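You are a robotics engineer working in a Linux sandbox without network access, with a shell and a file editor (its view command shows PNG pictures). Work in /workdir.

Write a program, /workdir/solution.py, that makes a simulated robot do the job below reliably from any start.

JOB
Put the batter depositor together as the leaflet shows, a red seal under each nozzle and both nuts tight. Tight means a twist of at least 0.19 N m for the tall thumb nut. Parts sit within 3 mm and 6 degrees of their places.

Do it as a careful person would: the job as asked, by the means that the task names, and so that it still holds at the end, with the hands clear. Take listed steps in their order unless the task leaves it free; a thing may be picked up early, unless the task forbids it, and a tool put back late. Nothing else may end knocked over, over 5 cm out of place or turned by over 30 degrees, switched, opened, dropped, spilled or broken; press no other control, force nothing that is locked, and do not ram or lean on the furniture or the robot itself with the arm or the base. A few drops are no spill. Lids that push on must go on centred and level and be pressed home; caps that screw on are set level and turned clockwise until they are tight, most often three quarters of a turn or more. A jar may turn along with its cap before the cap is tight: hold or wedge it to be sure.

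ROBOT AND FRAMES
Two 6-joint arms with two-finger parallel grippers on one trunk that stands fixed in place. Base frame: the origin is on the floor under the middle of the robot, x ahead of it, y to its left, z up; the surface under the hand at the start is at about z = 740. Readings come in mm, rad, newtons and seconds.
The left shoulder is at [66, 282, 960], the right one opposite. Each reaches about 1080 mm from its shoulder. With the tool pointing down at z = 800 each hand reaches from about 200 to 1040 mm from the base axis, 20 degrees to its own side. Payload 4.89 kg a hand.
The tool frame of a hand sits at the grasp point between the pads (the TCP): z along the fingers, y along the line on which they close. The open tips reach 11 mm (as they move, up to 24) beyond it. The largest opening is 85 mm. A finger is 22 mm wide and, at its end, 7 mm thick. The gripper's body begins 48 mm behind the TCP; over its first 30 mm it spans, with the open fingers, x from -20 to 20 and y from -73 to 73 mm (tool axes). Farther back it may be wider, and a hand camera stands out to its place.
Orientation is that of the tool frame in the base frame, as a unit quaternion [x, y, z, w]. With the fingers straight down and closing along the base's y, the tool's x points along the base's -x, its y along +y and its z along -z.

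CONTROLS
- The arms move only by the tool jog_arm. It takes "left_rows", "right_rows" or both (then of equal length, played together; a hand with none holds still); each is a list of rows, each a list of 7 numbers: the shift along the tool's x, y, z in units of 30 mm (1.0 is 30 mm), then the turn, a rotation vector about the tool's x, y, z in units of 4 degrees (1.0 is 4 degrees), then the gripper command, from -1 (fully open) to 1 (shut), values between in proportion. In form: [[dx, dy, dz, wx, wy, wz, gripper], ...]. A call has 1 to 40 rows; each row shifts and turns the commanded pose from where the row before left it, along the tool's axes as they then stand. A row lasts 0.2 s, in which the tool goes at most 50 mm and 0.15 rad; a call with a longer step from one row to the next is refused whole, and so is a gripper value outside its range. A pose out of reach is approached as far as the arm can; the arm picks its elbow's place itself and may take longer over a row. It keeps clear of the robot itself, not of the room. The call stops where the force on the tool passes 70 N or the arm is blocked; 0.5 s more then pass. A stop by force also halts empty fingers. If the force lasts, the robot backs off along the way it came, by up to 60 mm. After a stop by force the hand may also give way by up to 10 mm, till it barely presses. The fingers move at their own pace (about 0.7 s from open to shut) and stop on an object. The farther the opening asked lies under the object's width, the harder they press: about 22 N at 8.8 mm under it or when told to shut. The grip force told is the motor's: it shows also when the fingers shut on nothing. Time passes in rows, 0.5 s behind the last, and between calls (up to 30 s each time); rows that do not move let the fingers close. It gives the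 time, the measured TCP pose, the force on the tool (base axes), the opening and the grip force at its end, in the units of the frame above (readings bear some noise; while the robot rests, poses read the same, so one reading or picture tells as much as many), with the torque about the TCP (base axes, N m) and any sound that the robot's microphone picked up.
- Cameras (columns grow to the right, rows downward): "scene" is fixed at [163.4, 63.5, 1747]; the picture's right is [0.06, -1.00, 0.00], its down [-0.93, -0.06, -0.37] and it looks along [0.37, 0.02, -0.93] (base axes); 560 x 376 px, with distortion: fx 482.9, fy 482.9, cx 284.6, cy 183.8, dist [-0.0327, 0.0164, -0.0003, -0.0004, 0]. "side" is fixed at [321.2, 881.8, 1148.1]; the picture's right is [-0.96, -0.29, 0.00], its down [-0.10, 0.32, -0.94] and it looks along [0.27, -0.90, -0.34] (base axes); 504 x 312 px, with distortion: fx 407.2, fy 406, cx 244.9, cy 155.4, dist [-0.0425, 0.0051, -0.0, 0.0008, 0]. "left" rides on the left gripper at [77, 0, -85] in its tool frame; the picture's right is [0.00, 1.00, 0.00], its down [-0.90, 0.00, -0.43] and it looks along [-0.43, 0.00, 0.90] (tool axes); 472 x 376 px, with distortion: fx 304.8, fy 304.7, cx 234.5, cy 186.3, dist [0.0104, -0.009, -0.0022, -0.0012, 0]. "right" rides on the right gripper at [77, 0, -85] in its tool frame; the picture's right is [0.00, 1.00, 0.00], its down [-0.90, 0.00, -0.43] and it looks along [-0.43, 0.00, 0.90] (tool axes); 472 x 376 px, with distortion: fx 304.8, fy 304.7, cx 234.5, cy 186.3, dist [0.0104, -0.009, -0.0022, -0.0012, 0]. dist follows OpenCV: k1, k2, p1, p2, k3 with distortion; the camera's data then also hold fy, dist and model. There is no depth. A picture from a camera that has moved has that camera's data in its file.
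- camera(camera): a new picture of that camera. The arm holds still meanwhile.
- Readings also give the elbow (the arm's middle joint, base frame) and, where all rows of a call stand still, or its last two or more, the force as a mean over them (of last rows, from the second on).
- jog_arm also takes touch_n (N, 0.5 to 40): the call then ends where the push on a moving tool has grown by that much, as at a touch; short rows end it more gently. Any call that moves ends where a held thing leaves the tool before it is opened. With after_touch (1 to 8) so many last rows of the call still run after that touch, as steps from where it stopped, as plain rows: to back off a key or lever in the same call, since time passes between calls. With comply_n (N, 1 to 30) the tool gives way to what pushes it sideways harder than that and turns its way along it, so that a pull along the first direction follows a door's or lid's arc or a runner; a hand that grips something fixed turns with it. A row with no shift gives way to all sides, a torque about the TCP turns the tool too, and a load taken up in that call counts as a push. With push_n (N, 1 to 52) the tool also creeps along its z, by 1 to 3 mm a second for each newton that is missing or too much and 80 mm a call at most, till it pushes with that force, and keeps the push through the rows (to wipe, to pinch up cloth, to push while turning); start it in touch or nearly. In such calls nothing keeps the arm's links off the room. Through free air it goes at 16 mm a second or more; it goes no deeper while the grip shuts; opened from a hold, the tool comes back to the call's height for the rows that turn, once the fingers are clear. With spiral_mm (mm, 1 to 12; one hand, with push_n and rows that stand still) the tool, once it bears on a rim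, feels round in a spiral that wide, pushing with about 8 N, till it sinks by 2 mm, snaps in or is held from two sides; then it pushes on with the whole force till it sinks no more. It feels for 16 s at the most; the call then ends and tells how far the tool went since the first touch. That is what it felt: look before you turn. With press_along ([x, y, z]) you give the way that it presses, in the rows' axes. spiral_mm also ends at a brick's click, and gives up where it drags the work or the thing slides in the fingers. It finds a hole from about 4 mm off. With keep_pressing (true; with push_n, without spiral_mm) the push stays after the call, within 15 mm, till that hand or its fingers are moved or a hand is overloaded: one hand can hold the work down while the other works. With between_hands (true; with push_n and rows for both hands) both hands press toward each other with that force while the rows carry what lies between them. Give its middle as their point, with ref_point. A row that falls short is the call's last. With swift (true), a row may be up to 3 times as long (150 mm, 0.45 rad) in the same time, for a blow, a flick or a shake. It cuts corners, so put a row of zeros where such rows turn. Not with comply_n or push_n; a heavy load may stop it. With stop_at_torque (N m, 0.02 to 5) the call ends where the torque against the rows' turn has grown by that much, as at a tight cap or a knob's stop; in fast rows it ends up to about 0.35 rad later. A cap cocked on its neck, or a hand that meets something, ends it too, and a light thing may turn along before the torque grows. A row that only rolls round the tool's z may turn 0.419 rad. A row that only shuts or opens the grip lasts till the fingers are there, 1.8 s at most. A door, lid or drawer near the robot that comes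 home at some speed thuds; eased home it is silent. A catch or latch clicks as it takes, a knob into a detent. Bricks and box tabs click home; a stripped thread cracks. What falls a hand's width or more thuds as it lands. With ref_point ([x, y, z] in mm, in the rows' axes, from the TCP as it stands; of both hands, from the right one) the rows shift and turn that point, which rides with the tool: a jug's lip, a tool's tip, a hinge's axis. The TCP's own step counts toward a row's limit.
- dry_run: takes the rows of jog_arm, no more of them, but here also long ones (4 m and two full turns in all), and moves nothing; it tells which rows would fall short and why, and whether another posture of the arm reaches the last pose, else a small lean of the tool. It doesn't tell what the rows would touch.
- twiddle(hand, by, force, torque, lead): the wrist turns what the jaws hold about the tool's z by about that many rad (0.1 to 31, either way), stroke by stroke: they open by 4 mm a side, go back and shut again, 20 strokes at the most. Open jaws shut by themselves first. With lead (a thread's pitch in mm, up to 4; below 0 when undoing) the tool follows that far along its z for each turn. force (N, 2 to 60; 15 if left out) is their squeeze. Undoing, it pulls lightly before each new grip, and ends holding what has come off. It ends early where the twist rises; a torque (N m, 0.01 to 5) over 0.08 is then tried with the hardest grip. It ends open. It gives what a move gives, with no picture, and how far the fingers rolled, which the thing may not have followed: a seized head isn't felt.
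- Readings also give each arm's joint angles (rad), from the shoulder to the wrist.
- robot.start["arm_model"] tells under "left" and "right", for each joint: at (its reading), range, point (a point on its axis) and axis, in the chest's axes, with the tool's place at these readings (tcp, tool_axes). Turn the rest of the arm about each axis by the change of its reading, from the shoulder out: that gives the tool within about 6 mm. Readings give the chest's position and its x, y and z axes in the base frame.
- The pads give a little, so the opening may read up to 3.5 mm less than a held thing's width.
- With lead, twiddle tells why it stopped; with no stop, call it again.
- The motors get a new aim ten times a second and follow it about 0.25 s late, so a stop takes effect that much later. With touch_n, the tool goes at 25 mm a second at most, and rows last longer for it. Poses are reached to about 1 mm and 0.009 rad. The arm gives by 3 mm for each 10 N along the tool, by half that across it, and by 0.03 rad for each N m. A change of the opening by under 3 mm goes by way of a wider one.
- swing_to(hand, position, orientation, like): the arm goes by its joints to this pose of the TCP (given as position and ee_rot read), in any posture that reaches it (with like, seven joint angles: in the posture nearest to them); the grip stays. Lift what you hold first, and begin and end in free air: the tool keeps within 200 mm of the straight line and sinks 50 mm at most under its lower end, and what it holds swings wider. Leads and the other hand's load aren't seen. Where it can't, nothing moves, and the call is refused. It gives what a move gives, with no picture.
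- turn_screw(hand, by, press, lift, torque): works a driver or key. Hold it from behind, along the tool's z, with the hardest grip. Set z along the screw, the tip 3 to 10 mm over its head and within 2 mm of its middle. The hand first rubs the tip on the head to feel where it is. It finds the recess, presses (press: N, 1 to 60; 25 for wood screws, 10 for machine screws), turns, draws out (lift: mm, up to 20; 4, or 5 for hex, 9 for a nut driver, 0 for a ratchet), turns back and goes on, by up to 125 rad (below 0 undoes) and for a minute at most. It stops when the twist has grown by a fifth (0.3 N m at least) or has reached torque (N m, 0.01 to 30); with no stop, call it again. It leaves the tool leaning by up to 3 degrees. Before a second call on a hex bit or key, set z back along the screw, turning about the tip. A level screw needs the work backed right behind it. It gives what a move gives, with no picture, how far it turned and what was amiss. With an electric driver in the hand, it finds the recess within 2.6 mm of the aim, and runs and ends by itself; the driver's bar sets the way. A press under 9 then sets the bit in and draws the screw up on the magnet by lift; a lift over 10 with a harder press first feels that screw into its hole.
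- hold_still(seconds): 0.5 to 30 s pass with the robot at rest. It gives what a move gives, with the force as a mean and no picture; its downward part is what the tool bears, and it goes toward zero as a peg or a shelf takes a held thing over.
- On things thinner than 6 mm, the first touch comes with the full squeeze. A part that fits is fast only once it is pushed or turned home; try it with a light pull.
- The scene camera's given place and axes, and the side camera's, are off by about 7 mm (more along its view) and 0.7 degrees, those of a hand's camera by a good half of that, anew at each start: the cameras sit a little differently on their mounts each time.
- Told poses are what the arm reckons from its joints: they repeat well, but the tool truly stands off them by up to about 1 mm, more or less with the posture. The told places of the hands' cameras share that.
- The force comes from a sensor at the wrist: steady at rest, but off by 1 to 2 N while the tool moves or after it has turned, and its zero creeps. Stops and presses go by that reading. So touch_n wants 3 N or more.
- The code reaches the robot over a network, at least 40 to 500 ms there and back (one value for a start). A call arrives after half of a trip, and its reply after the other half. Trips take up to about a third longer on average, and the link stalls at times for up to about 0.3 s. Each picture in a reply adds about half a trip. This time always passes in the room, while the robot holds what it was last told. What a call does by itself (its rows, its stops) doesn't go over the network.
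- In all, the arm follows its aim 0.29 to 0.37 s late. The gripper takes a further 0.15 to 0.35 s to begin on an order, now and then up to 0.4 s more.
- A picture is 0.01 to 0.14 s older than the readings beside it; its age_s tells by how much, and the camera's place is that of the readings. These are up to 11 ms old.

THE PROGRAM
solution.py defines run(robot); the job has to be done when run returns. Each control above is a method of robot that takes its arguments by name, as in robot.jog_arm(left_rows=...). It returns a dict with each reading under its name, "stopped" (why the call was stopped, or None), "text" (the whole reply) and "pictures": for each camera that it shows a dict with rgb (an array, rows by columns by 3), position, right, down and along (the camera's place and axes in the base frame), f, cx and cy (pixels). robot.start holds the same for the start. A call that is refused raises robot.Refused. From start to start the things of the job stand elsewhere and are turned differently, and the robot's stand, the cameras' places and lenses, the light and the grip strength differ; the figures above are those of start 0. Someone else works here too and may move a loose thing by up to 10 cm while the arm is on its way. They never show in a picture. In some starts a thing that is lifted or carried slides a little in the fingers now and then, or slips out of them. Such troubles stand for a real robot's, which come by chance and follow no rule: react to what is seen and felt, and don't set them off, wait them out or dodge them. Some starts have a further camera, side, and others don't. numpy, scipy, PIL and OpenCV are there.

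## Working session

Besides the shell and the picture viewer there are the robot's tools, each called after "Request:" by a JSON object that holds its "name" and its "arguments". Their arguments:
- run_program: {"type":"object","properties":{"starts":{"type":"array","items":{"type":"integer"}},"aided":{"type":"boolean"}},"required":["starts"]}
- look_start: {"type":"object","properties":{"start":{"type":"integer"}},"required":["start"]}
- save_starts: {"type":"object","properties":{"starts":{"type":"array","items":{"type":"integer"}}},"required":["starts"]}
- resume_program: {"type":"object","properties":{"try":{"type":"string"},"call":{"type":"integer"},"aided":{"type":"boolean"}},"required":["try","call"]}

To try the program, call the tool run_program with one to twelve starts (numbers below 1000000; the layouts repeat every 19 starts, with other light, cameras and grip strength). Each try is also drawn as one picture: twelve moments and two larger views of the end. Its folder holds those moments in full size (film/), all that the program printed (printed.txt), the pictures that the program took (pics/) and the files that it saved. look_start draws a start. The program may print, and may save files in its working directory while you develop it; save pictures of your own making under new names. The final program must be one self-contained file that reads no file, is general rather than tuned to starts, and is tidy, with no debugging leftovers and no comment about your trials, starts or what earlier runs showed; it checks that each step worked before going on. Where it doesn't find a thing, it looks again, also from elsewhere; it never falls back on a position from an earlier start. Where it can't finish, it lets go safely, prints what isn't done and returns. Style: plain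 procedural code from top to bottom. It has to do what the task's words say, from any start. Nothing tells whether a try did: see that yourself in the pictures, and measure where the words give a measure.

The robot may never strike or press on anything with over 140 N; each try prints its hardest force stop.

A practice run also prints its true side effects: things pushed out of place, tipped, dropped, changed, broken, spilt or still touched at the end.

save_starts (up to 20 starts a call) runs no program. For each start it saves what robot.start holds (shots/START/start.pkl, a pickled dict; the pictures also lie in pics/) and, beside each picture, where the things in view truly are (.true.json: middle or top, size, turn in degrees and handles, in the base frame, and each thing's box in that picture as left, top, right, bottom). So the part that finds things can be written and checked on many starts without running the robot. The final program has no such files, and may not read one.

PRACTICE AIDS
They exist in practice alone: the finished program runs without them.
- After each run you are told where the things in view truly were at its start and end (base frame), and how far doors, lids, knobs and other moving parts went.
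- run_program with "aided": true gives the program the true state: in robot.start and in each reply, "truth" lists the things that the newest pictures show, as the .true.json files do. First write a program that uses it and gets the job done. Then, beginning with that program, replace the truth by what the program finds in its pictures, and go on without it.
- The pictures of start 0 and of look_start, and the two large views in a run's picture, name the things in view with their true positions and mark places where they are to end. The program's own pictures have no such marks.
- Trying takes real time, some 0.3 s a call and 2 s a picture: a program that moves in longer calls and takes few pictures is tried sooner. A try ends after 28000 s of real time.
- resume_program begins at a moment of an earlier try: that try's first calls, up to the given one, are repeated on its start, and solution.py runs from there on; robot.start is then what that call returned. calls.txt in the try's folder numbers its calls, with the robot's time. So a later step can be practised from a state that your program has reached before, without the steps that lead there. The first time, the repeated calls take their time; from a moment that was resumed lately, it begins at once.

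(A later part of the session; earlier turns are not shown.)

```bash
cd /workdir && wc -l src/*.py && cat dev/build.sh && cat src/10_shapes.py src/20_vision.py
```

```text
  228 src/10_shapes.py
  189 src/20_vision.py
  217 src/30_find.py
  312 src/40_motion.py
  502 src/50_task.py
 1448 total
#!/bin/bash
cd /workdir
cat src/[0-9]*.py > solution.py
if [ "$1" = dev ]; then cat $2 dev/trace.py dev/footer.py >> solution.py; fi
python3 -c "import solution"
"""Puts the batter depositor together: valve, stop pin, seals, nozzles, clamp plate, nuts.

Lengths are in mm and angles in degrees. A pose is a 4 x 4 matrix in the base frame. A part's
own frame lies in the middle of its underside, with z up and x along its length.
"""
import functools
import itertools

import cv2
import numpy as np
from scipy.optimize import least_squares
from scipy.spatial.transform import Rotation

X, Y, Z = np.eye(3)
HANDS = ('left', 'right')
SIDE = {'left': 1, 'right': -1}
TABLE = 740.0
SHOULDER = np.array([60.0, 420.0, 960.0])
LENS = np.array([77.0, 0.0, -85.0])
GAZE = np.array([-0.431, 0.0, 0.902])
# A finger as boxes: half width, inner and outer face from the pad, back and front end from the tip.
FINGER = ((11, 0, 7.5, 38, 0), (8, 1, 14, 38, 13), (14, 4, 32, 56, 36))

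PORTS = (-63.0, -21.0, 21.0, 63.0)
STUDS = (-110.0, 110.0)
BODY_END, BORE_FLOOR, DECK, SPIGOT_TOP, STUD_TOP = 124.0, 50.0, 72.0, 88.0, 106.0
NOZZLE_SEAT, PLATE_SEAT, NUT_SEAT, THREAD_START = 80.0, 84.0, 92.0, 98.0
PIN_HOLE, VALVE_TIP, PIN_SEAT = 137.0, 152.0, 44.0
LEAFLET_LEAN = 55.0
# How far this job's part of the table reaches to each side of the leaflet's middle.
AREA = 540.0

# Outer profiles of the round parts, as (radius, height) from the foot upward.
PROFILES = {
    'seal': [(15, 0), (15, 8)],
    'pin': [(3, 0), (3, 18), (8, 18), (8, 33), (6, 35)],
    'nozzle': [(16, 0), (16, 3.5), (11.8, 3.5), (11.8, 16), (5, 38)],
    'nut': [(7.6, 0), (7.6, 18), (12.9, 18), (12.9, 27), (12, 28)],
}

# A tone is a weighting of red, green and blue (the table's colour being 1, 1, 1) that rises
# toward the inside of an edge, and the level that its logarithm must pass there. An edge of the
# tone ANY may rise or fall.
HOLE, DARK, BLACK, RED, YELLOW, BLUE, GREY, ON_BLUE, ANY = range(9)
TONE_WEIGHTS = np.array([[-.4, -.35, -.25], [-.7, -.3, 0], [0, -.4, -.6], [1, -1, 0], [0, 1, -1],
                         [-1, 0, 1], [-1, 0, 1], [1, 0, -.5], [.3, .35, .35]], np.float32)
TONE_LEVELS = np.array([-9, 0.7, 0.2, 0.5, 0.7, 1.8, 0.2, -9, -9], np.float32)

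# What is known during a run: readings, camera corrections, the parts' poses, the progress.
state = {}


# ---------------------------------------------------------------- geometry

def turn(axis, angle):
    return Rotation.from_rotvec(np.radians(angle) * np.asarray(axis, float)).as_matrix()


def frame(position=(0, 0, 0), rotation=np.eye(3)):
    pose = np.eye(4)
    pose[:3, :3], pose[:3, 3] = rotation, position
    return pose


def inverse(pose):
    return np.linalg.inv(pose)


def apply(pose, points):
    return np.asarray(points, float) @ pose[:3, :3].T + pose[:3, 3]


def shifted(pose, shift):
    return frame(pose[:3, 3] + shift, pose[:3, :3])


def unit(vectors):
    return vectors / np.maximum(np.linalg.norm(vectors, axis=-1, keepdims=True), 1e-9)


def heading(vector):
    return np.degrees(np.arctan2(vector[1], vector[0]))


def wrapped(angle):
    return (angle + 180) % 360 - 180


def distance(a, b):
    return np.linalg.norm(a[:3, 3] - b[:3, 3])


def angle_between(a, b):
    return np.degrees(Rotation.from_matrix(a[:3, :3].T @ b[:3, :3]).magnitude())


def tilt(pose):
    return np.degrees(np.arccos(np.clip(pose[2, 2], -1, 1)))


def grid(a, reach_a, b, reach_b, step):
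    """Shifts along the directions a and b."""
    along_a, along_b = np.meshgrid(*(step * np.arange(-(reach // step), reach // step + 1)
                                     for reach in (reach_a, reach_b)))
    return np.outer(along_a, a) + np.outer(along_b, b)


# ---------------------------------------------------------------- edge models of the parts
# A model has a row for each edge point: place, direction, two normals, tone, and sort of edge.
# A BORDER shows with its face (normals: the face's, and the way out of it). The others lie between
# two faces and show where the SILHOUETTE is, or where the SHEEN of the ceiling on bright steel ends.
BORDER, SILHOUETTE, SHEEN = range(3)


def edge_rows(points, along, first, second, tone, sort):
    columns = np.broadcast_arrays(np.asarray(points, float), along, first, second)
    return np.hstack([*columns, np.tile([tone, sort], (len(points), 1))])


def spokes(count, phase=0.0):
    angles = (np.arange(count) + phase) * 2 * np.pi / count
    return np.outer(np.cos(angles), X) + np.outer(np.sin(angles), Y)


def circle(x, z, radius, tone, outward=1, facing=1, count=24):
    out = spokes(count)
    return edge_rows(out * radius + [x, 0, z], np.cross(Z, out), Z * facing, out * outward, tone, BORDER)


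def rims(corners, tone):
    return np.vstack([circle(0, z, radius, tone, facing=facing) for radius, z in corners for facing in (1, -1)])


def line(start, end, first, second, tone, count, sort=BORDER):
    start, end = np.array(start, float), np.array(end, float)
    points = start + np.outer((np.arange(count) + 0.5) / count, end - start)
    return edge_rows(points, unit(end - start), first, second, tone, sort)


def rectangle(x0, x1, half_width, z, tone, count, end_count):
    return np.vstack(
        [line((x0, s * half_width, z), (x1, s * half_width, z), Z, s * Y, tone, count) for s in (1, -1)]
        + [line((x, -half_width, z), (x, half_width, z), Z, s * X, tone, end_count)
           for x, s in ((x0, -1), (x1, 1))])


def cuboid(centre, half, tone):
    rows = []
    for k, s, t in itertools.product(range(3), (1, -1), (1, -1)):
        along, first, second = np.roll(np.eye(3), k, axis=0) * [[1], [s], [t]]
        middle, count = centre + (first + second) * half, max(int(along @ half / 5), 5)
        rows.append(line(middle - along * half, middle + along * half, first, second, tone, count, SILHOUETTE))
    return np.vstack(rows)


def lathe(profile, tone, count=36, sort=SILHOUETTE):
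    corners = np.array([(0, profile[0][1]), *profile, (0, profile[-1][1])], float)
    steps = np.diff(corners, axis=0)
    out = spokes(count)

    def normals(k, phase=0.0):
        return unit(spokes(count, phase) * steps[k, 1] - Z * steps[k, 0])

    rows = []
    for k in range(1, len(steps)):
        ring = out * corners[k, 0] + Z * corners[k, 1]
        if steps[k - 1, 0] * steps[k, 1] > steps[k - 1, 1] * steps[k, 0]:
            rows.append(edge_rows(ring, np.cross(Z, out), normals(k - 1), normals(k), tone, sort))
        side = out * steps[k, 0] + Z * steps[k, 1]
        for height in np.arange(1, steps[k, 1], 2.0):
            rows.append(edge_rows(ring + side * height / steps[k, 1], unit(side),
                                  normals(k, -0.5), normals(k, 0.5), tone, sort))
    return np.vstack(rows)


HANDLE = cuboid(np.array([-139, 0, 14]), np.array([15, 13, 14]), DARK)
MODELS = {
    'seal': np.vstack([circle(0, z, radius, RED, outward, facing, 36)
                       for z, facing in ((8, 1), (0, -1)) for radius, outward in ((15, 1), (9.3, -1))]),
    'pin': lathe(PROFILES['pin'][2:], YELLOW),
    'nozzle': np.vstack([circle(0, 3, 16, GREY, count=40), circle(0, 3, 11.8, GREY, -1),
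                         circle(0, 38, 4.3, HOLE)]),
    'nut': np.vstack([lathe(PROFILES['nut'], DARK), rims([(3, 0), (3, 28)], HOLE)]),
    'valve': np.vstack([circle(x, 12, 4.2, HOLE, count=16) for x in PORTS]
                       + [circle(PIN_HOLE, 12, 3.3, HOLE, count=16), rectangle(-110, 146, 7.1, 12, GREY, 32, 0), HANDLE]),
    'plate': np.vstack([circle(x, 8, 12.5, BLUE, -1) for x in PORTS]
                       + [circle(x, 8, 4, BLUE, -1, count=12) for x in STUDS]
                       + [rectangle(-124, 124, 19, 8, BLUE, 40, 6)]),
    'casting': np.vstack([rectangle(-BODY_END, BODY_END, 21.5, DECK, GREY, 8, 8), rectangle(-132, 132, 58, 3, GREY, 8, 16)]),
    'handle': HANDLE,
    'block': np.vstack([circle(0, 22, 3.5, HOLE, count=16),
                        cuboid(np.array([0, 0, 11]), np.array([25, 25, 11]), GREY)]),
    'leaflet': np.vstack([line((0, -210, 0), (0, 210, 0), Z, -X, GREY, 40)]
                         + [line((0, s * 210, 0), (150, s * 210, 0), Z, s * Y, GREY, 20) for s in (1, -1)]),
    'spigot': circle(0, 0, 6, HOLE, count=32),
    'nozzle tip': circle(0, 38, 4.3, HOLE),
    'pin hole': np.vstack([circle(0, 0, 3.3, HOLE), rectangle(-8, 11, 7.1, 0, GREY, 6, 0)]),
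}

# Models for a part that is in the hand or toppled: they hold from any side and in any light.
MODELS.update({
    'loose seal': np.vstack([lathe(PROFILES['seal'], RED), rims([(15, 8), (9.3, 8), (15, 0), (9.3, 0)], ANY)]),
    'loose pin': np.vstack([MODELS['pin'], lathe([(3, 0), (3, 15)], ANY, 12), rims(PROFILES['pin'][2:], ANY)]),
    'loose nozzle': np.vstack([lathe(PROFILES['nozzle'], ANY), rims([(16, 0), (10.5, 0), (5.2, 38)], ANY),
                               rims([(4.2, 38)], HOLE)]),
    'loose nut': np.vstack([lathe(PROFILES['nut'], BLACK), rims([(3, 0), (3, 28)], HOLE), rims([(12, 28)], ANY)]),
    'loose valve': MODELS['valve'],
    'loose plate': np.where(np.arange(14) == 12, ANY, MODELS['plate']),
})
FLANKS = np.array([row for row in lathe(PROFILES['nozzle'], GREY, 72, SHEEN) if abs(row[5]) > 0.5])
MODELS.update({'toppled ' + kind: MODELS['loose ' + kind] for kind in ('seal', 'pin', 'nut')})
MODELS.update({
    'toppled nozzle': np.vstack([FLANKS, FLANKS, lathe(PROFILES['nozzle'], ANY), rims([(9.6, 0), (4.2, 38)], HOLE)]),
    'toppled valve': np.vstack([HANDLE, HANDLE, HANDLE, cuboid(np.array([14, 0, 6]), np.array([138, 7, 6]), ANY)]),
})


def mouth(x):
    """Height and radius of the hole seen at a port: the spigot's, or that of the nozzle which covers it."""
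    return (NOZZLE_SEAT + 38, 4.3) if ('nozzle', x) in state['fitted'] else (SPIGOT_TOP, 6)


def model_of(kind):
    if kind == 'mouths':
        return np.vstack([circle(x, *mouth(x), HOLE) for x in PORTS])
    if kind == 'body':
        return np.vstack([model_of('mouths'), MODELS['casting']])
    return MODELS[kind]


# ---------------------------------------------------------------- pictures

def tip_reach(width):
    """How far the finger tips reach beyond the grasp point at this opening."""
    return np.sqrt(57.15 ** 2 - (width / 2 - 5.9) ** 2) - 33.0


def camera_pose(view):
    return view['told'] @ state['mount'][view['hand']]


def project(view, points):
    local = apply(inverse(camera_pose(view)), points)
    depth = np.maximum(local[..., 2], 1.0)
    x, y = np.clip(local[..., 0] / depth, -1.6, 1.6), np.clip(local[..., 1] / depth, -1.6, 1.6)
    k1, k2, p1, p2, k3 = view['dist']
    r2 = x * x + y * y
    radial = 1 + r2 * (k1 + r2 * (k2 + r2 * k3))
    bent = np.stack([x * radial + 2 * p1 * x * y + p2 * (r2 + 2 * x * x),
                     y * radial + p1 * (r2 + 2 * y * y) + 2 * p2 * x * y], axis=-1)
    return bent * view['focal'] + view['centre']


def sample(image, pixels):
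    spots = pixels.reshape(-1, pixels.shape[-2], 2).astype(np.float32)
    return cv2.remap(image, spots, None, cv2.INTER_LINEAR).reshape(pixels.shape[:-1] + image.shape[2:])


def mask_out(view, points):
    """The view without what lies behind the hull of these points."""
    hull = cv2.convexHull(np.round(project(view, points)).astype(np.int32))
    return {**view, 'free': cv2.fillConvexPoly(view['free'].copy(), hull, 0)}


def make_view(hand, picture, tool_pose, width):
    """A picture in linear light, relative to the table's colour, with the fingers masked."""
    axes = Rotation.from_matrix(np.array([picture[k] for k in ('right', 'down', 'along')]).T)
    view = {'hand': hand, 'tool': tool_pose, 'told': frame(picture['position'], axes.as_matrix()),
            'focal': np.array([picture['f'], picture.get('fy', picture['f'])]),
            'centre': np.array([picture['cx'], picture['cy']]), 'dist': picture.get('dist', np.zeros(5))}
    light = cv2.GaussianBlur((picture['rgb'].astype(np.float32) / 255) ** 2.2, (0, 0), 0.7)
    view['free'] = np.pad(np.ones_like(light[3:-3, 3:-3, 0]), 3)
    tip, margin = tip_reach(width), 0.7 if hand in state['calibrated'] else 5.0
    for side, (half, inner, outer, back, front) in itertools.product((1, -1), FINGER):
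        box = itertools.product((-half - margin, half + margin),
                                (side * (width / 2 + inner - margin), side * (width / 2 + outer + margin)),
                                (tip - back, tip - front + margin))
        view = mask_out(view, apply(tool_pose, list(box)))
    free, (red, green, blue) = view['free'] > 0, np.moveaxis(light, 2, 0)
    wood = free & (red > 1.05 * green) & (red < 2.2 * green) & (green > 1.1 * blue) & (red > 1.45 * blue)
    if wood.mean() > 0.3 or not state['wood'][hand]:
        state['wood'][hand].append(np.median(light[wood if wood.mean() > 0.1 else free], axis=0))
    light /= np.median(state['wood'][hand], axis=0)
    view.update(light=light, log=np.log(light + 0.03), hue=np.log(light + 0.008),
                level=cv2.GaussianBlur(light.mean(axis=2), (0, 0), 1.5) + 0.1,
                slope_x=cv2.Sobel(light, -1, 1, 0, scale=1 / 8), slope_y=cv2.Sobel(light, -1, 0, 1, scale=1 / 8))
    return view


# ---------------------------------------------------------------- matching models to pictures

def outline(view, kind, pose):
    """The edge points of a part that show from this camera: places, outward normals, tones."""
    model, profile = model_of(kind), PROFILES.get(kind.split()[-1])
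    eye = apply(inverse(pose), camera_pose(view)[:3, 3])
    sight = unit(eye - model[:, :3])
    faces = np.array([model[:, 6:9], model[:, 9:12]])
    facing = np.sum(sight * faces, axis=2)
    mirrored_rise = (2 * facing[..., None] * faces - sight) @ pose[2, :3]
    first, second = np.where(model[:, 13] == SHEEN, np.minimum(facing, mirrored_rise), facing)
    shown = np.where(model[:, 13] == BORDER, first > 0.2, first * second < 0)
    model, sight = model[shown], sight[shown]
    normals = unit(np.cross(model[:, 3:6], sight))
    normals *= np.sign(np.sum(normals * (model[:, 9:12] + model[:, 6:9] * (model[:, 13:] != BORDER)), axis=1))[:, None]
    if profile:
        radii, heights = np.array(profile, float).T
        steps, outermost = np.arange(-30.5, 31), model[:, 13:] == SILHOUETTE
        rays = (model[:, :3] + 0.5 * normals * outermost)[:, None] + sight[:, None] * steps[:, None]
        inside = np.hypot(rays[..., 0], rays[..., 1]) < np.interp(rays[..., 2], heights, radii, 0, 0) - 0.1
        clear = ~np.any(inside & ((steps > 0) | outermost), axis=1)
        model, normals = model[clear], normals[clear]
    return apply(pose, model[:, :3]), normals @ pose[:3, :3].T, model[:, 12].astype(int)


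def agreement(views, kind, pose, shifts=np.zeros((1, 3)), least=0.7):
    """How well the pictures show the part at each shift from this pose, from 0 to 1.

    Where less than the share `least` of its edges is in sight, the rest counts against it.
    """
    total, seen, full = np.zeros(len(shifts)), np.zeros(len(shifts)), 1
    for view in views:
        points, normals, tones = outline(view, kind, pose)
        if not len(points):
            continue
        weights = TONE_WEIGHTS[tones]
        across = unit((normals @ camera_pose(view)[:3, :3])[:, :2])
        pixels = project(view, points + shifts[:, None])
        dx, dy = (np.sum(sample(view[k], pixels) * weights, axis=-1) for k in ('slope_x', 'slope_y'))
        floor = 0.03 * sample(view['level'], pixels) + 1e-6
        fall, power = -(dx * across[:, 0] + dy * across[:, 1]), dx * dx + dy * dy
        edge = np.where(tones == ANY, 2 * fall * fall - power, fall * np.abs(fall)) / (power + floor * floor)
        inner = np.sum(sample(view['hue'], pixels - 1.5 * across) * weights, axis=-1)
        free = sample(view['free'], pixels) > 0.99
        total += np.sum(free * edge * np.clip(0.5 + 3 * (inner - TONE_LEVELS[tones]), 0, 1), axis=1)
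        seen += free.sum(axis=1)
        full = max(full, len(points))
    return total / np.maximum(seen, least * full)


def best_match(views, kind, poses, shifts, least=0.7):
    scores = np.array([agreement(views, kind, pose, shifts, least) for pose in poses])
    which, where = np.unravel_index(scores.argmax(), scores.shape)
    return shifted(poses[which], shifts[where]), scores.max()


def edge_offsets(view, points, across, tones, reach):
    """For each edge point, how many pixels outward the edge is seen, and how distinctly."""
    steps = np.arange(-reach - 0.75, reach + 1, 0.5)
    pixels = project(view, points)[:, None] + across[:, None] * steps[:, None]
    slope = (sample(view['slope_x'], pixels) * across[:, :1, None]
             + sample(view['slope_y'], pixels) * across[:, 1:, None])
    fall = -np.sum(slope * TONE_WEIGHTS[tones][:, None], axis=-1)
    fall[tones == ANY] = np.abs(fall[tones == ANY])
    rows = np.arange(len(points))
    peak = 2 + np.argmax((fall * np.exp(-0.5 * (steps / reach) ** 2))[:, 2:-2], axis=1)
    before, top, after = (fall[rows, peak + k] for k in (-2, 0, 2))
    offsets = steps[peak] + np.clip(0.5 * (after - before) / np.maximum(2 * top - before - after, 1e-6), -1, 1)
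    strength = np.clip(top / (0.06 * sample(view['level'], pixels)[rows, peak] + 1e-6), 0, 1)
    return offsets, strength * (top >= np.maximum(before, after)) * (sample(view['free'], pixels).min(axis=1) > 0.99)


def refine(views, kind, pose, freedom, axes=np.eye(3), pivot=None, reaches=(4, 3, 2, 2, 2)):
    """Draws the model onto the edges seen.

    `freedom` tells how far the part may have moved along, and turned about, the given axes.
    """
    pivot = pose[:3, 3] if pivot is None else pivot
    spread = np.concatenate([freedom[:3], np.radians(freedom[3:]), np.full(len(TONE_LEVELS), 0.3)])
    change, moved = np.zeros(len(spread)), pose
    for reach in reaches:
        rows, offsets, strengths = [], [], []
        for view in views:
            points, normals, tones = outline(view, kind, moved)
            if not len(points):
                continue
            camera = camera_pose(view)
            across = (normals @ camera[:3, :3])[:, :2]
            depth = np.maximum(apply(inverse(camera), points)[:, 2], 1.0)
            gain = normals * (view['focal'][0] / depth / np.linalg.norm(across, axis=1))[:, None]
            rows.append(np.hstack([gain @ axes, np.cross(points - pivot, gain) @ axes,
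                                   np.eye(len(TONE_LEVELS))[tones]]) * spread)
            offset, strength = edge_offsets(view, points, unit(across), tones, reach)
            offsets.append(offset)
            strengths.append(strength)
        if not rows:
            break
        rows, strengths = np.vstack(rows), np.concatenate(strengths)
        wanted = np.concatenate(offsets) + rows[:, :6] @ change[:6]
        for scale in (reach, reach / 2, reach / 4):
            weighted = rows.T * strengths / (1 + ((wanted - rows @ change) / scale) ** 2)
            change = np.linalg.solve(weighted @ rows + np.eye(len(spread)), weighted @ wanted)
        shift, spin = (change * spread)[:6].reshape(2, 3) @ axes.T
        moved = frame(pivot + shift, Rotation.from_rotvec(spin).as_matrix()) @ frame(-pivot) @ pose
    return moved


def in_sight(views, point):
    return [view for view in views if sample(view['free'], project(view, [point]))[0] > 0.99]


def nearest_views(views, point):
    return sorted(in_sight(views, point), key=lambda view: np.linalg.norm(view['told'][:3, 3] - point))


def blobs(view, tone, height, radius, threshold):
    """Places at this height above the table where a patch of the tone stands out, the clearest first."""
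    step, half = 2.0, 200
    eye = camera_pose(view)
    middle = eye[:3, 3] + eye[:3, 2] * (TABLE + height - eye[2, 3]) / min(eye[2, 2], -0.5)
    middle[2] = TABLE + height
    places = (middle + grid(X, half * step, Y, half * step, step)).reshape(2 * half + 1, -1, 3)
    pixels = project(view, places)
    shade = sample(view['log'] @ TONE_WEIGHTS[tone], pixels)
    inner, outer = (cv2.GaussianBlur(shade, (0, 0), k * radius / step) for k in (0.55, 1.2))
    contrast = (inner - outer) * (sample(view['free'], pixels) > 0.99) * (inner > TONE_LEVELS[tone] - 0.3)
    peaks = (contrast > threshold) & (contrast == cv2.dilate(contrast, np.ones((11, 11))))
    return places[peaks][np.argsort(-contrast[peaks])][:40]
```

```bash
cd /workdir && cat src/30_find.py
```

```text
# ---------------------------------------------------------------- finding things on the table

# The patch that gives each thing away: tone, height, radius, least contrast.
MARKS = {'seal': (RED, 6, 17, 0.12), 'pin': (YELLOW, 26, 9, 0.25), 'nozzle': (GREY, 3, 20, 0.03),
         'nut': (DARK, 20, 14, 0.3), 'block': (HOLE, 22, 3.5, 0.15), 'valve': (HOLE, 12, 4.2, 0.15),
         'plate': (ON_BLUE, 6, 11, 0.2)}
# A toppled part: the point of it that shows as a patch, the axis and angles at which it can lie, and the patch.
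RESTS = {'seal': ((0, 0, 4), Y, (90,), (RED, 12, 12, 0.12)),
         'pin': ((0, 0, 26), Y, (90, 180), (YELLOW, 8, 9, 0.25)),
         'nozzle': ((0, 0, 12), Y, (109,), (GREY, 12, 16, 0.03)),
         'nut': ((0, 0, 18), Y, (74, 90, 180), (DARK, 12, 14, 0.3)),
         'valve': ((-139, 0, 14), unit(291 * X - 8 * Z), (90, 180, 270), (DARK, 18, 17, 0.3))}
# The least score for a sighting of a thing upright, toppled and at a slant.
LEAST = {'plate': (0.7,), 'block': (0.8,), 'valve': (0.8, 0.58), 'seal': (0.8, 0.62, 0.6), 'pin': (0.8, 0.45, 0.45),
         'nut': (0.8, 0.65, 0.75), 'nozzle': (0.48, 0.41, 0.58)}
COUNTS = {'plate': 1, 'valve': 1, 'block': 1, 'seal': 4, 'pin': 1, 'nut': 2, 'nozzle': 4}
FLAT = np.array([10, 10, 0, 0, 0, 5.0])


def guesses(view, kind):
    """Rough poses at which this picture may show such a thing standing on the table."""
    marks = {(HOLE, *mouth(x), 0.25) for x in PORTS} if kind == 'body' else [MARKS[kind]]
    places = np.vstack([blobs(view, *mark) for mark in marks]) * [1, 1, 0] + TABLE * Z
    if kind not in ('body', 'valve', 'plate'):
        return [frame(place) for place in places]
    poses = []
    for a, b in itertools.permutations(places, 2):
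        if abs(np.linalg.norm(b - a) - 84) < 6 and np.linalg.norm(places - (a + b) / 2, axis=1).min() < 4:
            middle = (a + b) / 2 + 21 * unit(b - a)
            poses += [frame(middle, turn(Z, heading(b - a) + flip)) for flip in ((0, 180) if kind == 'valve' else (0,))]
    return poses


def support(views, kind, pose):
    """How well the three best pictures show the thing near this pose."""
    near = in_sight(views, apply(pose, model_of(kind)[:, :3].mean(axis=0)))
    return np.mean(sorted(best_match([view], kind, [pose], grid(X, 3, Y, 3, 1))[1] for view in near)[-3:] or 0)


def sightings(views, kind):
    """All things of this kind that the pictures show, as (score, pose), the best first."""
    rough = [best_match([view], kind, [guess], grid(X, 12, Y, 12, 1.5)) for view in views for guess in guesses(view, kind)]
    found = []
    for pose, score in sorted(rough, key=lambda item: -item[1]):
        if score > 0.25 and all(distance(pose, other) > 15 for _, other in found):
            found.append((support(views, kind, pose), refine(in_sight(views, pose[:3, 3]), kind, pose, FLAT)))
    return sorted(found, key=lambda item: -item[0])


def meeting_places(places):
    """The spots where two or more of these places fall together."""
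    spots = []
    for group in sorted((places[np.linalg.norm(places - place, axis=1) < 14] for place in places), key=len, reverse=True):
        if len(group) > 1 and all(np.linalg.norm(group.mean(axis=0) - spot) > 16 for spot in spots):
            spots.append(group.mean(axis=0))
    return spots


def toppled_sightings(views, kind):
    """The same for parts that have fallen over on the table."""
    middle, axis, angles, mark = RESTS[kind]
    rests = [frame(rotation=turn(axis, angle)) @ frame(-np.array(middle)) for angle in angles]
    rests = [shifted(rest, -Z * apply(rest, SOLIDS[kind])[:, 2].min()) for rest in rests]
    places = np.vstack([blobs(view, *mark) for view in views]) * [1, 1, 0] + TABLE * Z
    model, found = 'toppled ' + kind, []
    for spot, rest in itertools.product(filter(on_free_table, meeting_places(places)), rests):
        near = nearest_views(views, spot)[:5]
        poses = [frame(spot, turn(Z, yaw)) @ rest for yaw in range(0, 360, 20 if kind in PROFILES else 5)]
        pose, _ = best_match(near, model, poses, grid(X, 10, Y, 10, 2))
        pose = refine(near, model, pose, np.array([3, 3, 0, 0, 0, 10.0]), pivot=spot)
        found.append((agreement(near, model, pose)[0], pose))
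    return found


def slanted_sighting(views, kind, things):
    """The best score and pose of a round part that leans on something or lies on top of it, at any slant."""
    middle, _, _, (tone, _, *patch) = RESTS[kind]
    known = [apply(pose, SOLIDS[part]) for part, pose in placed(things) if part in PROFILES or part == 'leaflet']
    places = np.zeros((0, 3))
    for view in views:
        rest = functools.reduce(mask_out, known, view)
        for height in (12, 35, DECK + 6, DECK + 22, DECK + 38):
            places = np.vstack([places, *(place for place in blobs(view, tone, height, *patch) if in_sight([rest], place))])
    spots = [spot for spot in meeting_places(places) if abs(spot[1] - state['leaflet'][1, 3]) < AREA - 90]
    spots = sorted(spots[:30], key=lambda spot: np.linalg.norm(spot - state['body'][:3, 3]))[:14]
    if kind == 'nozzle':
        spots = [apply(state['body'], [x, 0, SPIGOT_TOP + 9]) for x in PORTS if (kind, x) not in state['fitted']] + spots[:6]
    slants = [turn(way, angle) for angle in range(0, 91 if kind == 'seal' else 181, 18)
              for way in spokes(1 + int(18 * np.sin(np.radians(angle))))]
    cube = np.array(list(itertools.product(range(-3, 4), repeat=3)), float)
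    model, found = 'toppled ' + kind, [(0, None)]
    for spot in spots:
        near = nearest_views(views, spot)[:3]
        rough = [best_match(near, model, [frame(spot, slant) @ frame(-np.array(middle))], 3 * cube) for slant in slants]
        pose, _ = best_match(near, model, [pose for pose, _ in sorted(rough, key=lambda item: -item[1])[:20]], cube)
        pose = refine(near, model, pose, np.array([2, 2, 2, 8, 8, 8.0]), pivot=apply(pose, middle))
        if all(np.linalg.norm(apply(pose, SOLIDS[kind]).mean(axis=0) - other.mean(axis=0)) > 8 for other in known):
            found.append((agreement(near, model, pose)[0], pose))
    return max(found, key=lambda item: item[0])


def find_leaflet(views):
    lean = turn(Y, -LEAFLET_LEAN)
    pose, _ = best_match(views, 'leaflet', [frame([860, -60, TABLE + 2], lean)], grid(X, 180, Y, 260, 4))
    pose = refine(views, 'leaflet', pose, FLAT)
    return pose, agreement(views, 'leaflet', pose)[0]


def find_body(views):
    """Keeps the body's pose if the pictures bear it out, and finds it anew if not."""
    options = []
    for (_, sighted), slip in itertools.product(sightings(views, 'body')[:3], (-42, 0, 42)):
        pose = sighted @ frame(slip * X, turn(Z, 0 if sighted[1, 0] > 0 else 180))
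        options.append((support(views, 'body', pose), refine(views, 'body', pose, FLAT)))
    if state['body'] is not None:
        options.append((support(views, 'body', state['body']) + 0.1, state['body']))
    score, pose = max(options, key=lambda option: option[0], default=(0, None))
    if score < 0.45:
        raise RuntimeError('the body is not in sight')
    state['body'] = pose


def solve_mount(hand, views, body):
    """Finds how the hand's camera really sits, from pictures of the four spigots.

    Returns the misfit in pixels and the body's pose as this arm reckons it.
    """
    mouths = np.array([[x, 0, SPIGOT_TOP] for x in PORTS])

    def unpack(values):
        state['mount'][hand] = frame(values[:3], Rotation.from_rotvec(values[3:6], degrees=True).as_matrix())
        return shifted(body @ frame(rotation=turn(Z, values[9])), values[6:9])

    def misfit(values, seen):
        places = apply(unpack(values), mouths)
        errors = [project(view, places[k]) - pixel for view, k, pixel in seen]
        return np.concatenate([*errors, values[:3] / 40, values[3:6] / 4, values[8:9] / 4])

    values, error = np.zeros(10), np.inf
    for reach in (18, 3):
        pose, seen = unpack(values), []
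        near = [pose @ frame(up * Z, turn(Z, yaw)) for up in (-7, 0, 7) for yaw in (-1.5, 0, 1.5)]
        for view in views:
            match, _ = best_match([view], 'mouths', near, grid(X, reach, Y, reach, 1.0))
            for k, place in enumerate(apply(match, mouths)):
                hole, _ = best_match([view], 'spigot', [frame(place)], grid(X, 5, Y, 5, 0.5))
                hole = refine([view], 'spigot', hole, np.array([5, 5, 0, 0, 0, 0.0]), reaches=(2, 2))
                if agreement([view], 'spigot', hole, least=1)[0] > 0.7:
                    seen.append((view, k, project(view, hole[:3, 3])))
        if len(seen) < 3 * len(views):
            return np.inf, unpack(np.zeros(10))
        result = least_squares(misfit, values, args=(seen,), loss='soft_l1', f_scale=0.3)
        values, error = result.x, np.percentile(np.abs(result.fun), 90)
    return error, unpack(values)


# ---------------------------------------------------------------- checks from close by

def locate(view, kind, pose):
    pose, _ = best_match([view], kind, [pose], grid(X, 9, Y, 9, 1), 0.4)
    pose = refine([view], kind, pose, FLAT)
    return pose, agreement([view], kind, pose, least=0.4)[0]


def check_body(views):
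    """Whether the body is still in its place, which it then corrects.

    Nozzles have some play on the spigots, so a small shift of all four is not taken for the body's.
    """
    body = shifted(state['body'], Z * (state['calibrated'][views[0]['hand']] - state['body'][2, 3]))
    pose, _ = best_match(views, 'mouths', [body], grid(X, 4, Y, 4, 1), 0.25)
    pose = refine(views, 'mouths', pose, np.array([2, 2, 0, 0, 0, 0.1 * len(views) ** 2]))
    if agreement(views, 'mouths', pose, least=0.25)[0] < 0.55:
        return False
    covered = all(('nozzle', x) in state['fitted'] for x in PORTS)
    state['body'] = body if covered and distance(pose, body) < 1.5 and angle_between(pose, body) < 0.6 else pose
    return True


def seen_in_hand(view):
    """The held part's pose in the tool's frame. It can have slid and turned between the pads since the last look."""
    held = state['held']
    model, pose, axes = 'loose ' + held['kind'], view['tool'] @ held['pose'], view['tool'][:3, :3]
    pivot, slides = apply(view['tool'], 18 * Z), grid(X, 0, Z, 14, 0.5)
    options = []
    for angle in np.arange(-3, 4) * (8 if held['kind'] in PROFILES else 2):
        turned = frame(pivot, turn(axes[:, 1], angle)) @ frame(-pivot) @ pose
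        scores = agreement([view], model, turned, slides, 0.3) - 0.006 * np.abs(slides[:, 2]) - 0.015 * abs(angle)
        options.append((scores.max(), shifted(turned, slides[scores.argmax()])))
    seen = max(options, key=lambda option: option[0])[1]
    seen = refine([view], model, seen, np.array([0.15, 0.3, 1.5, 0, 0.5, 0]), axes, pivot, (2, 2, 2))
    moved = distance(seen, pose) > 1.8 or angle_between(seen, pose) > (7 if held['kind'] in PROFILES else 1.5)
    return inverse(view['tool']) @ seen if moved else held['pose']


# What shows that a part is on its seat: the model, its least score, the freedom of the fit, and how far off it may seem.
SIGNS = {'valve': ('handle', 0.32, (3, 0.5, 0.3, 0, 0, 0), 3.5), 'pin': ('pin', 0.35, (0.6, 0.6, 1.5, 0, 0, 0), 4),
         'seal': ('loose seal', 0.55, (0.6, 0.6, 1.5, 0, 0, 0), 2), 'nozzle': ('nozzle tip', 0.62, (1, 1, 1.5, 0, 0, 0), 2.8),
         'plate': ('plate', 0.4, (0.5, 0.5, 3, 1, 1, 0.3), 2.5), 'nut': ('loose nut', 0.45, (0.6, 0.6, 1.5, 0, 0, 0), 4)}


def seen_near_seat(views, kind, seat):
    """The pose of the part that shows at this seat, or None."""
    model, least, freedom, _ = SIGNS[kind]
    pose = state['body'] @ seat
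    pose = refine(views, 'loose plate' if kind == 'plate' else model, pose, np.array(freedom), pose[:3, :3])
    return pose if max(agreement([view], model, pose, least=0.4)[0] for view in views) > least else None


def seen_in_place(views, kind, seat):
    pose = seen_near_seat(views, kind, seat)
    if pose is None:
        return False
    errors = apply(inverse(state['body'] @ seat) @ pose, SOLIDS[kind]) - SOLIDS[kind]
    return np.abs(errors).max() < SIGNS[kind][3]
```

```bash
cd /workdir && cat src/40_motion.py
```

```text
# ---------------------------------------------------------------- reach and room

def slab(x0, x1, half_width, heights, step=6.0):
    xs, ys = (np.linspace(a, b, int((b - a) / step) + 2) for a, b in ((x0, x1), (-half_width, half_width)))
    return np.array(list(itertools.product(xs, ys, heights)))


SOLIDS = {kind: np.vstack([spokes(16) * r + Z * z for r, z in profile]) for kind, profile in PROFILES.items()}
SOLIDS.update(
    valve=np.vstack([slab(-124, VALVE_TIP, 7, (0, 12)), slab(-154, -124, 13, (0, 14, 28))]),
    plate=slab(-124, 124, 19, (0, 8)),
    block=slab(-25, 25, 25, (8, 22)),
    fence=slab(-500, 200, 5, (40, 80, 120, 160), 30),
    leaflet=np.vstack([slab(0, 325, 212, (0,), 12), slab(0, 30, 212, (0,), 5)]),
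    body=np.vstack([slab(-132, 132, 58, (3,)), slab(-128, 128, 40, (22,), 10), slab(-124, 124, 22, (42, 57, DECK)),
                    *(spokes(12) * 9 + [x, 0, SPIGOT_TOP - 2] for x in PORTS),
                    *(spokes(6) * 3 + [x, 0, z] for x in STUDS for z in (STUD_TOP, STUD_TOP - 12))]))


def placed(things):
    """The kinds and poses of these things and of the parts fitted so far."""
    return ([(thing['kind'], thing['pose']) for thing in things]
            + [(kind, state['body'] @ seat) for (kind, _), seat in state['fitted'].items()])


def obstacles(but=None):
    """Points on everything that is known to stand on the table, and a fence toward the next job's things."""
    things = placed(thing for thing in state['things'] if thing is not but)
    if state['body'] is not None:
        things.append(('body', state['body']))
    if state['leaflet'] is not None:
        things.append(('fence', frame(state['leaflet'][:3, 3] - (AREA + 35) * Y)))
    return np.vstack([np.zeros((1, 3))] + [apply(pose, SOLIDS[kind]) for kind, pose in things])


def pointing(yaw, pitch=0.0, roll=0.0):
    """The tool pointing down; with pitch, its fingers lean toward the heading `yaw`."""
    return turn(Z, yaw) @ turn(Y, -pitch) @ turn(X, roll) @ np.diag([-1.0, 1.0, -1.0])


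def arm_points(hand, pose):
    """The arm's heading, and the places of its two last wrist joints and of the forearm's end."""
    wrist = pose[:3, 3] - 242 * pose[:3, 2]
    ray = wrist - SHOULDER * [1, SIDE[hand], 1]
    azimuth = heading(ray) + SIDE[hand] * np.degrees(np.arcsin(134 / max(np.hypot(*ray[:2]), 134)))
    sideways = turn(Z, azimuth) @ Y
    knuckle = wrist - 100 * unit(np.cross(pose[:3, 2], sideways))
    return azimuth, wrist, knuckle, knuckle - sideways * (ray @ sideways)


def posture(hand, pose):
    """The arm's stretch from the shoulder to the forearm's end, its heading, and the wrist's roll."""
    azimuth, wrist, knuckle, forearm = arm_points(hand, pose)
    forward = unit(wrist - knuckle)
    roll = np.degrees(np.arctan2(np.cross(forward, pose[:3, 0]) @ pose[:3, 2], -forward @ pose[:3, 0]))
    return np.linalg.norm(forearm - SHOULDER * [1, SIDE[hand], 1]), azimuth, roll


def clearance(hand, pose, width, points, load=None, between_fingers=0.0):
    """The gap from these points to the hand, the wrist and the load (points in the tool's frame)."""
    tip, half = tip_reach(width), width / 2
    points = np.vstack([points[np.linalg.norm(points - pose[:3, 3], axis=1) < 380], np.zeros(3)])
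    local = apply(inverse(pose), points)
    folded = np.column_stack([local[:, 0], np.abs(local[:, 1]), local[:, 2]])
    boxes = [(folded, (-11, between_fingers / 2, tip - 38), (11, half + 7.5, tip)),
             (folded, (-9, between_fingers / 2, tip - 38), (9, half + 14, tip - 12)),
             (folded, (-20, 0, -60), (20, half + 32, tip - 38)),
             (folded, (-20, 0, -105), (20, 62 + half / 4, -42)),
             (folded, (-45, 0, -300), (45, 45, -70)),
             (folded, (40, 0, -130), (108, 24, -72))]
    if load is not None:
        boxes.append((local, load.min(axis=0), load.max(axis=0)))
    gaps = [np.linalg.norm(np.maximum(np.maximum(low - p, p - high), 0), axis=1).min() for p, low, high in boxes]
    gaps += [min(np.linalg.norm(points - joint, axis=1).min(), joint[2] - TABLE) - 70 for joint in arm_points(hand, pose)[1:]]
    return min(gaps)


def reachable(hand, pose):
    stretch, _, roll = posture(hand, pose)
    return 150 < stretch < 800 and abs(roll) < 165


def within_reach(hand, pose):
    """The pose, drawn toward the shoulder as far as the arm needs."""
    for _ in range(60):
        stretch, azimuth, _ = posture(hand, pose)
        if stretch < 800:
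            break
        pose = shifted(pose, turn(Z, azimuth) @ X * -5)
    return pose


def between(hand, start, end, step):
    """Poses from start to end, eased at both ends, turning the way that the wrist allows."""
    ends = []
    for pose in (start, end):
        axis = np.cross(-Z, pose[:3, 2])
        lean = unit(axis) * np.degrees(np.arctan2(np.linalg.norm(axis), -pose[2, 2]))
        near = sum(posture(hand, pose)[1:])
        yaw = near + wrapped(heading(turn(lean, -1) @ -pose[:3, 0]) - near)
        ends.append(np.concatenate([pose[:3, 3], lean, [yaw]]))
    span = ends[1] - ends[0]
    count = int(max(np.linalg.norm(span[:3]) / step, np.linalg.norm(span[3:]) / 6.5)) + 1
    shares = np.cumsum([0.4, *np.ones(count), 0.4] if count > 1 else [1.0])
    return [frame(v[:3], turn(v[3:6], 1) @ pointing(v[6])) for v in ends[0] + np.outer(shares / shares[-1], span)]


# ---------------------------------------------------------------- moving
# A step that goes wrong raises RuntimeError; the part's loop then clears up and tries again.

def note(reply):
    state['readings'].update(reply)
    return reply


def tool(hand):
    readings = state['readings']
    return frame(readings[hand + '_position'], Rotation.from_quat(readings[hand + '_ee_rot']).as_matrix())


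def opening(hand):
    return state['readings'][hand + '_width']


def load_of(hand):
    """Points on what this hand holds, in the tool's frame, or None."""
    held = state['held']
    return apply(held['pose'], SOLIDS[held['kind']]) if held and held['hand'] == hand else None


def jog(robot, hand, poses, **options):
    """Plays the poses as rows. Returns why the robot stopped early, or None."""
    rows, last = [], tool(hand)
    for pose in poses:
        step = inverse(last) @ pose
        rows.append(np.concatenate([step[:3, 3] / 30, Rotation.from_matrix(step[:3, :3]).as_rotvec(degrees=True) / 4,
                                    [np.clip(1 - state['asked'][hand] / 42.5, -1, 1)]]).tolist())
        last = pose
    for first in range(0, len(rows), 40):
        stopped = note(robot.jog_arm(**{hand + '_rows': rows[first:first + 40]}, **options))['stopped']
        if load_of(hand) is not None and opening(hand) < state['held']['width'] - 8:
            raise RuntimeError(f'the grip on the {state["held"]["kind"]} is lost')
        if stopped:
            return stopped
    return None


def set_fingers(robot, hand, width):
    if width != state['asked'][hand]:
        state['asked'][hand] = width
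        jog(robot, hand, [tool(hand)] * 2)


def move(robot, hand, *goals):
    """Straight moves through free air. The last row is a short one, since the arm lands best after such a row."""
    poses = [tool(hand)]
    for goal in goals:
        poses += between(hand, poses[-1], goal, 45 if load_of(hand) is None else 32)
    back = poses[-2][:3, 3] - poses[-1][:3, 3]
    poses.insert(-1, shifted(poses[-1], 4 * (unit(back) if np.linalg.norm(back) > 3 else Z)))
    stopped = jog(robot, hand, poses[1:])
    if stopped:
        raise RuntimeError(f'the {hand} arm stopped: {stopped}')


def feel(robot, hand, goal, limit, step=2.5):
    """A slow straight move that ends at a touch. Returns whether it was ended."""
    start = tool(hand)
    count = max(int(distance(start, goal) / step), 1)
    way = goal[:3, 3] - start[:3, 3]
    return jog(robot, hand, [shifted(goal, -way * k / count) for k in reversed(range(count))], touch_n=limit)


def travel(robot, hand, goal):
    """Up, across above whatever is in the way, and down to the goal."""
    start, points = tool(hand), obstacles()
    routes = []
    for height in (185, 230, 280, 340) if load_of(hand) is None else (110, 150, 185, 230, 280, 340):
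        ends = [within_reach(hand, shifted(pose, Z * max(TABLE + height - pose[2, 3], 0))) for pose in (start, goal)]
        gap = min(clearance(hand, pose, state['asked'][hand] or opening(hand), points, load_of(hand))
                  for pose in between(hand, *ends, 20))
        routes.append((gap, ends))
        if gap > 20:
            break
    move(robot, hand, *max(routes, key=lambda route: route[0])[1], goal)


def park(robot, hand):
    rest = frame([380, 500 * SIDE[hand], TABLE + 330], pointing(0))
    if distance(tool(hand), rest) > 20:
        travel(robot, hand, rest)


def make_way(robot, hand):
    park(robot, HANDS[1 - HANDS.index(hand)])


# ---------------------------------------------------------------- looking

def look(robot, hand):
    return make_view(hand, robot.camera(camera=hand)['pictures'][hand], tool(hand), opening(hand))


def aimed_at(point, rotation, reach):
    return frame(point - rotation @ (LENS + GAZE * reach), rotation)


def scan(robot, offset=0.0):
    """Pictures of the whole table from both hands."""
    views = []
    for hand in HANDS:
        make_way(robot, hand)
        inner, outer = (60, 290) if hand == 'left' else (-160, -390)
        for x, y in ((440, inner), (630, inner), (810, inner), (810, outer), (630, outer), (440, outer)):
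            goal = aimed_at(np.array([x - abs(offset), y + offset, TABLE + 420]), pointing(0, -15), 0)
            travel(robot, hand, within_reach(hand, goal))
            set_fingers(robot, hand, 85)
            views.append(look(robot, hand))
    return views


def look_around(robot, hand, point, aims):
    """Pictures of the point. An aim is a swing from the body's front, a pitch, a roll and a distance."""
    make_way(robot, hand)
    if load_of(hand) is None:
        state['asked'][hand] = 85
    views = []
    for swing, pitch, roll, reach in aims:
        rotation = pointing(heading(state['body'][:3, 0]) - 90 - SIDE[hand] * swing, pitch, roll)
        travel(robot, hand, within_reach(hand, aimed_at(point, rotation, reach)))
        view = look(robot, hand)
        views.append(view if load_of(hand) is None else mask_out(view, apply(view['tool'], load_of(hand))))
    return views


def calibrate(robot, hand):
    views = look_around(robot, hand, apply(state['body'], SPIGOT_TOP * Z),
                        [(-80, 0, 0, 215), (0, 0, 25, 220), (0, 20, 0, 220), (0, 0, -25, 220),
                         (0, 0, 0, 330), (45, -10, 0, 215), (90, 20, 0, 230), (90, 0, 0, 205)])
    error, body = solve_mount(hand, views, state['body'])
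    if error > 1.0:
        state['mount'][hand] = np.eye(4)
        raise RuntimeError(f'the {hand} camera does not see the body in one place')
    state['calibrated'][hand] = body[2, 3]
    state['body'] = body


def inspect_body(robot):
    """Close pictures of the body from three sides. Follows it if it has been moved."""
    hand = state['held']['hand'] if state['held'] else 'left' if state['body'][1, 3] > 0 else 'right'
    for reach in (270, 400, 270):
        views = look_around(robot, hand, apply(state['body'], 100 * Z), [(0, 0, 24, reach), (0, 15, 0, reach), (0, 0, -24, reach)])
        if reach == 400:
            find_body(views)
        elif check_body(views):
            return views
    raise RuntimeError('the body is not seen clearly')


def on_free_table(point, things=()):
    """Whether a loose part can have its middle here: in this job's area, and not inside another thing."""
    for thing in [{'kind': kind, 'pose': state[kind]} for kind in ('body', 'leaflet')] + list(things):
        footprint = cv2.convexHull(apply(thing['pose'], SOLIDS[thing['kind']])[:, :2].astype(np.float32))
        if cv2.pointPolygonTest(footprint, point[:2].tolist(), True) > -4:
            return False
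    return abs(point[1] - state['leaflet'][1, 3]) < AREA


def find_things(views, close_views):
    """The leaflet, the pin block and the loose parts. Where too few are clearly upright, it seeks toppled ones too."""
    things = [{'kind': 'leaflet', 'pose': state['leaflet']}]
    for kind, count in COUNTS.items():
        loose = count - sum(fitted == kind for fitted, _ in state['fitted'])
        if not loose:
            continue
        found = [(score - LEAST[kind][0], pose) for score, pose in sightings(views, kind)]
        if kind in RESTS and len(likeliest(kind, found, things, {'nozzle': 0.25, 'nut': 0.11}.get(kind, 0))) < loose:
            found += [(score - LEAST[kind][1], pose) for score, pose in toppled_sightings(views, kind)]
        chosen, clear = likeliest(kind, found, things, 0), likeliest(kind, found, things, 0.1)
        if kind in PROFILES and close_views and len(clear) < loose:
            score, pose = slanted_sighting(views + close_views, kind, things + clear)
            if score > LEAST[kind][2] and all(distance(pose, thing['pose']) > 20 for thing in chosen):
                chosen.insert(0, {'kind': kind, 'pose': pose})
        things += chosen[:loose]
    return things


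def likeliest(kind, found, things, least):
    """The sightings that can all be true, best first. Far ones must be clearer; those that proved false come last."""
    def doubt(pose):
        return 0.15 * sum(distance(pose, other) < 12 and abs(tilt(pose) - tilt(other)) < 8 for other in state['missed'])

    found = [(margin - 0.1 * (abs(pose[1, 3] - state['leaflet'][1, 3]) > AREA - 90), pose) for margin, pose in found]
    chosen = []
    for margin, pose in sorted(found, key=lambda sighting: doubt(sighting[1]) - sighting[0]):
        if margin > least and on_free_table(apply(pose, SOLIDS[kind].mean(axis=0)), things + chosen):
            chosen.append({'kind': kind, 'pose': pose})
    return chosen


def survey(robot):
    """Pictures of the table, each time from other places. Finds the body and the leaflet; calibrates the cameras once."""
    views = scan(robot, (0, 45, -45)[state['surveys'] % 3])
    state['surveys'] += 1
    find_body(views)
    for hand in HANDS:
        if hand not in state['calibrated']:
            calibrate(robot, hand)
    state['leaflet'] = find_leaflet([view for view in views if view['told'][0, 3] > 680])[0]
    return views
```

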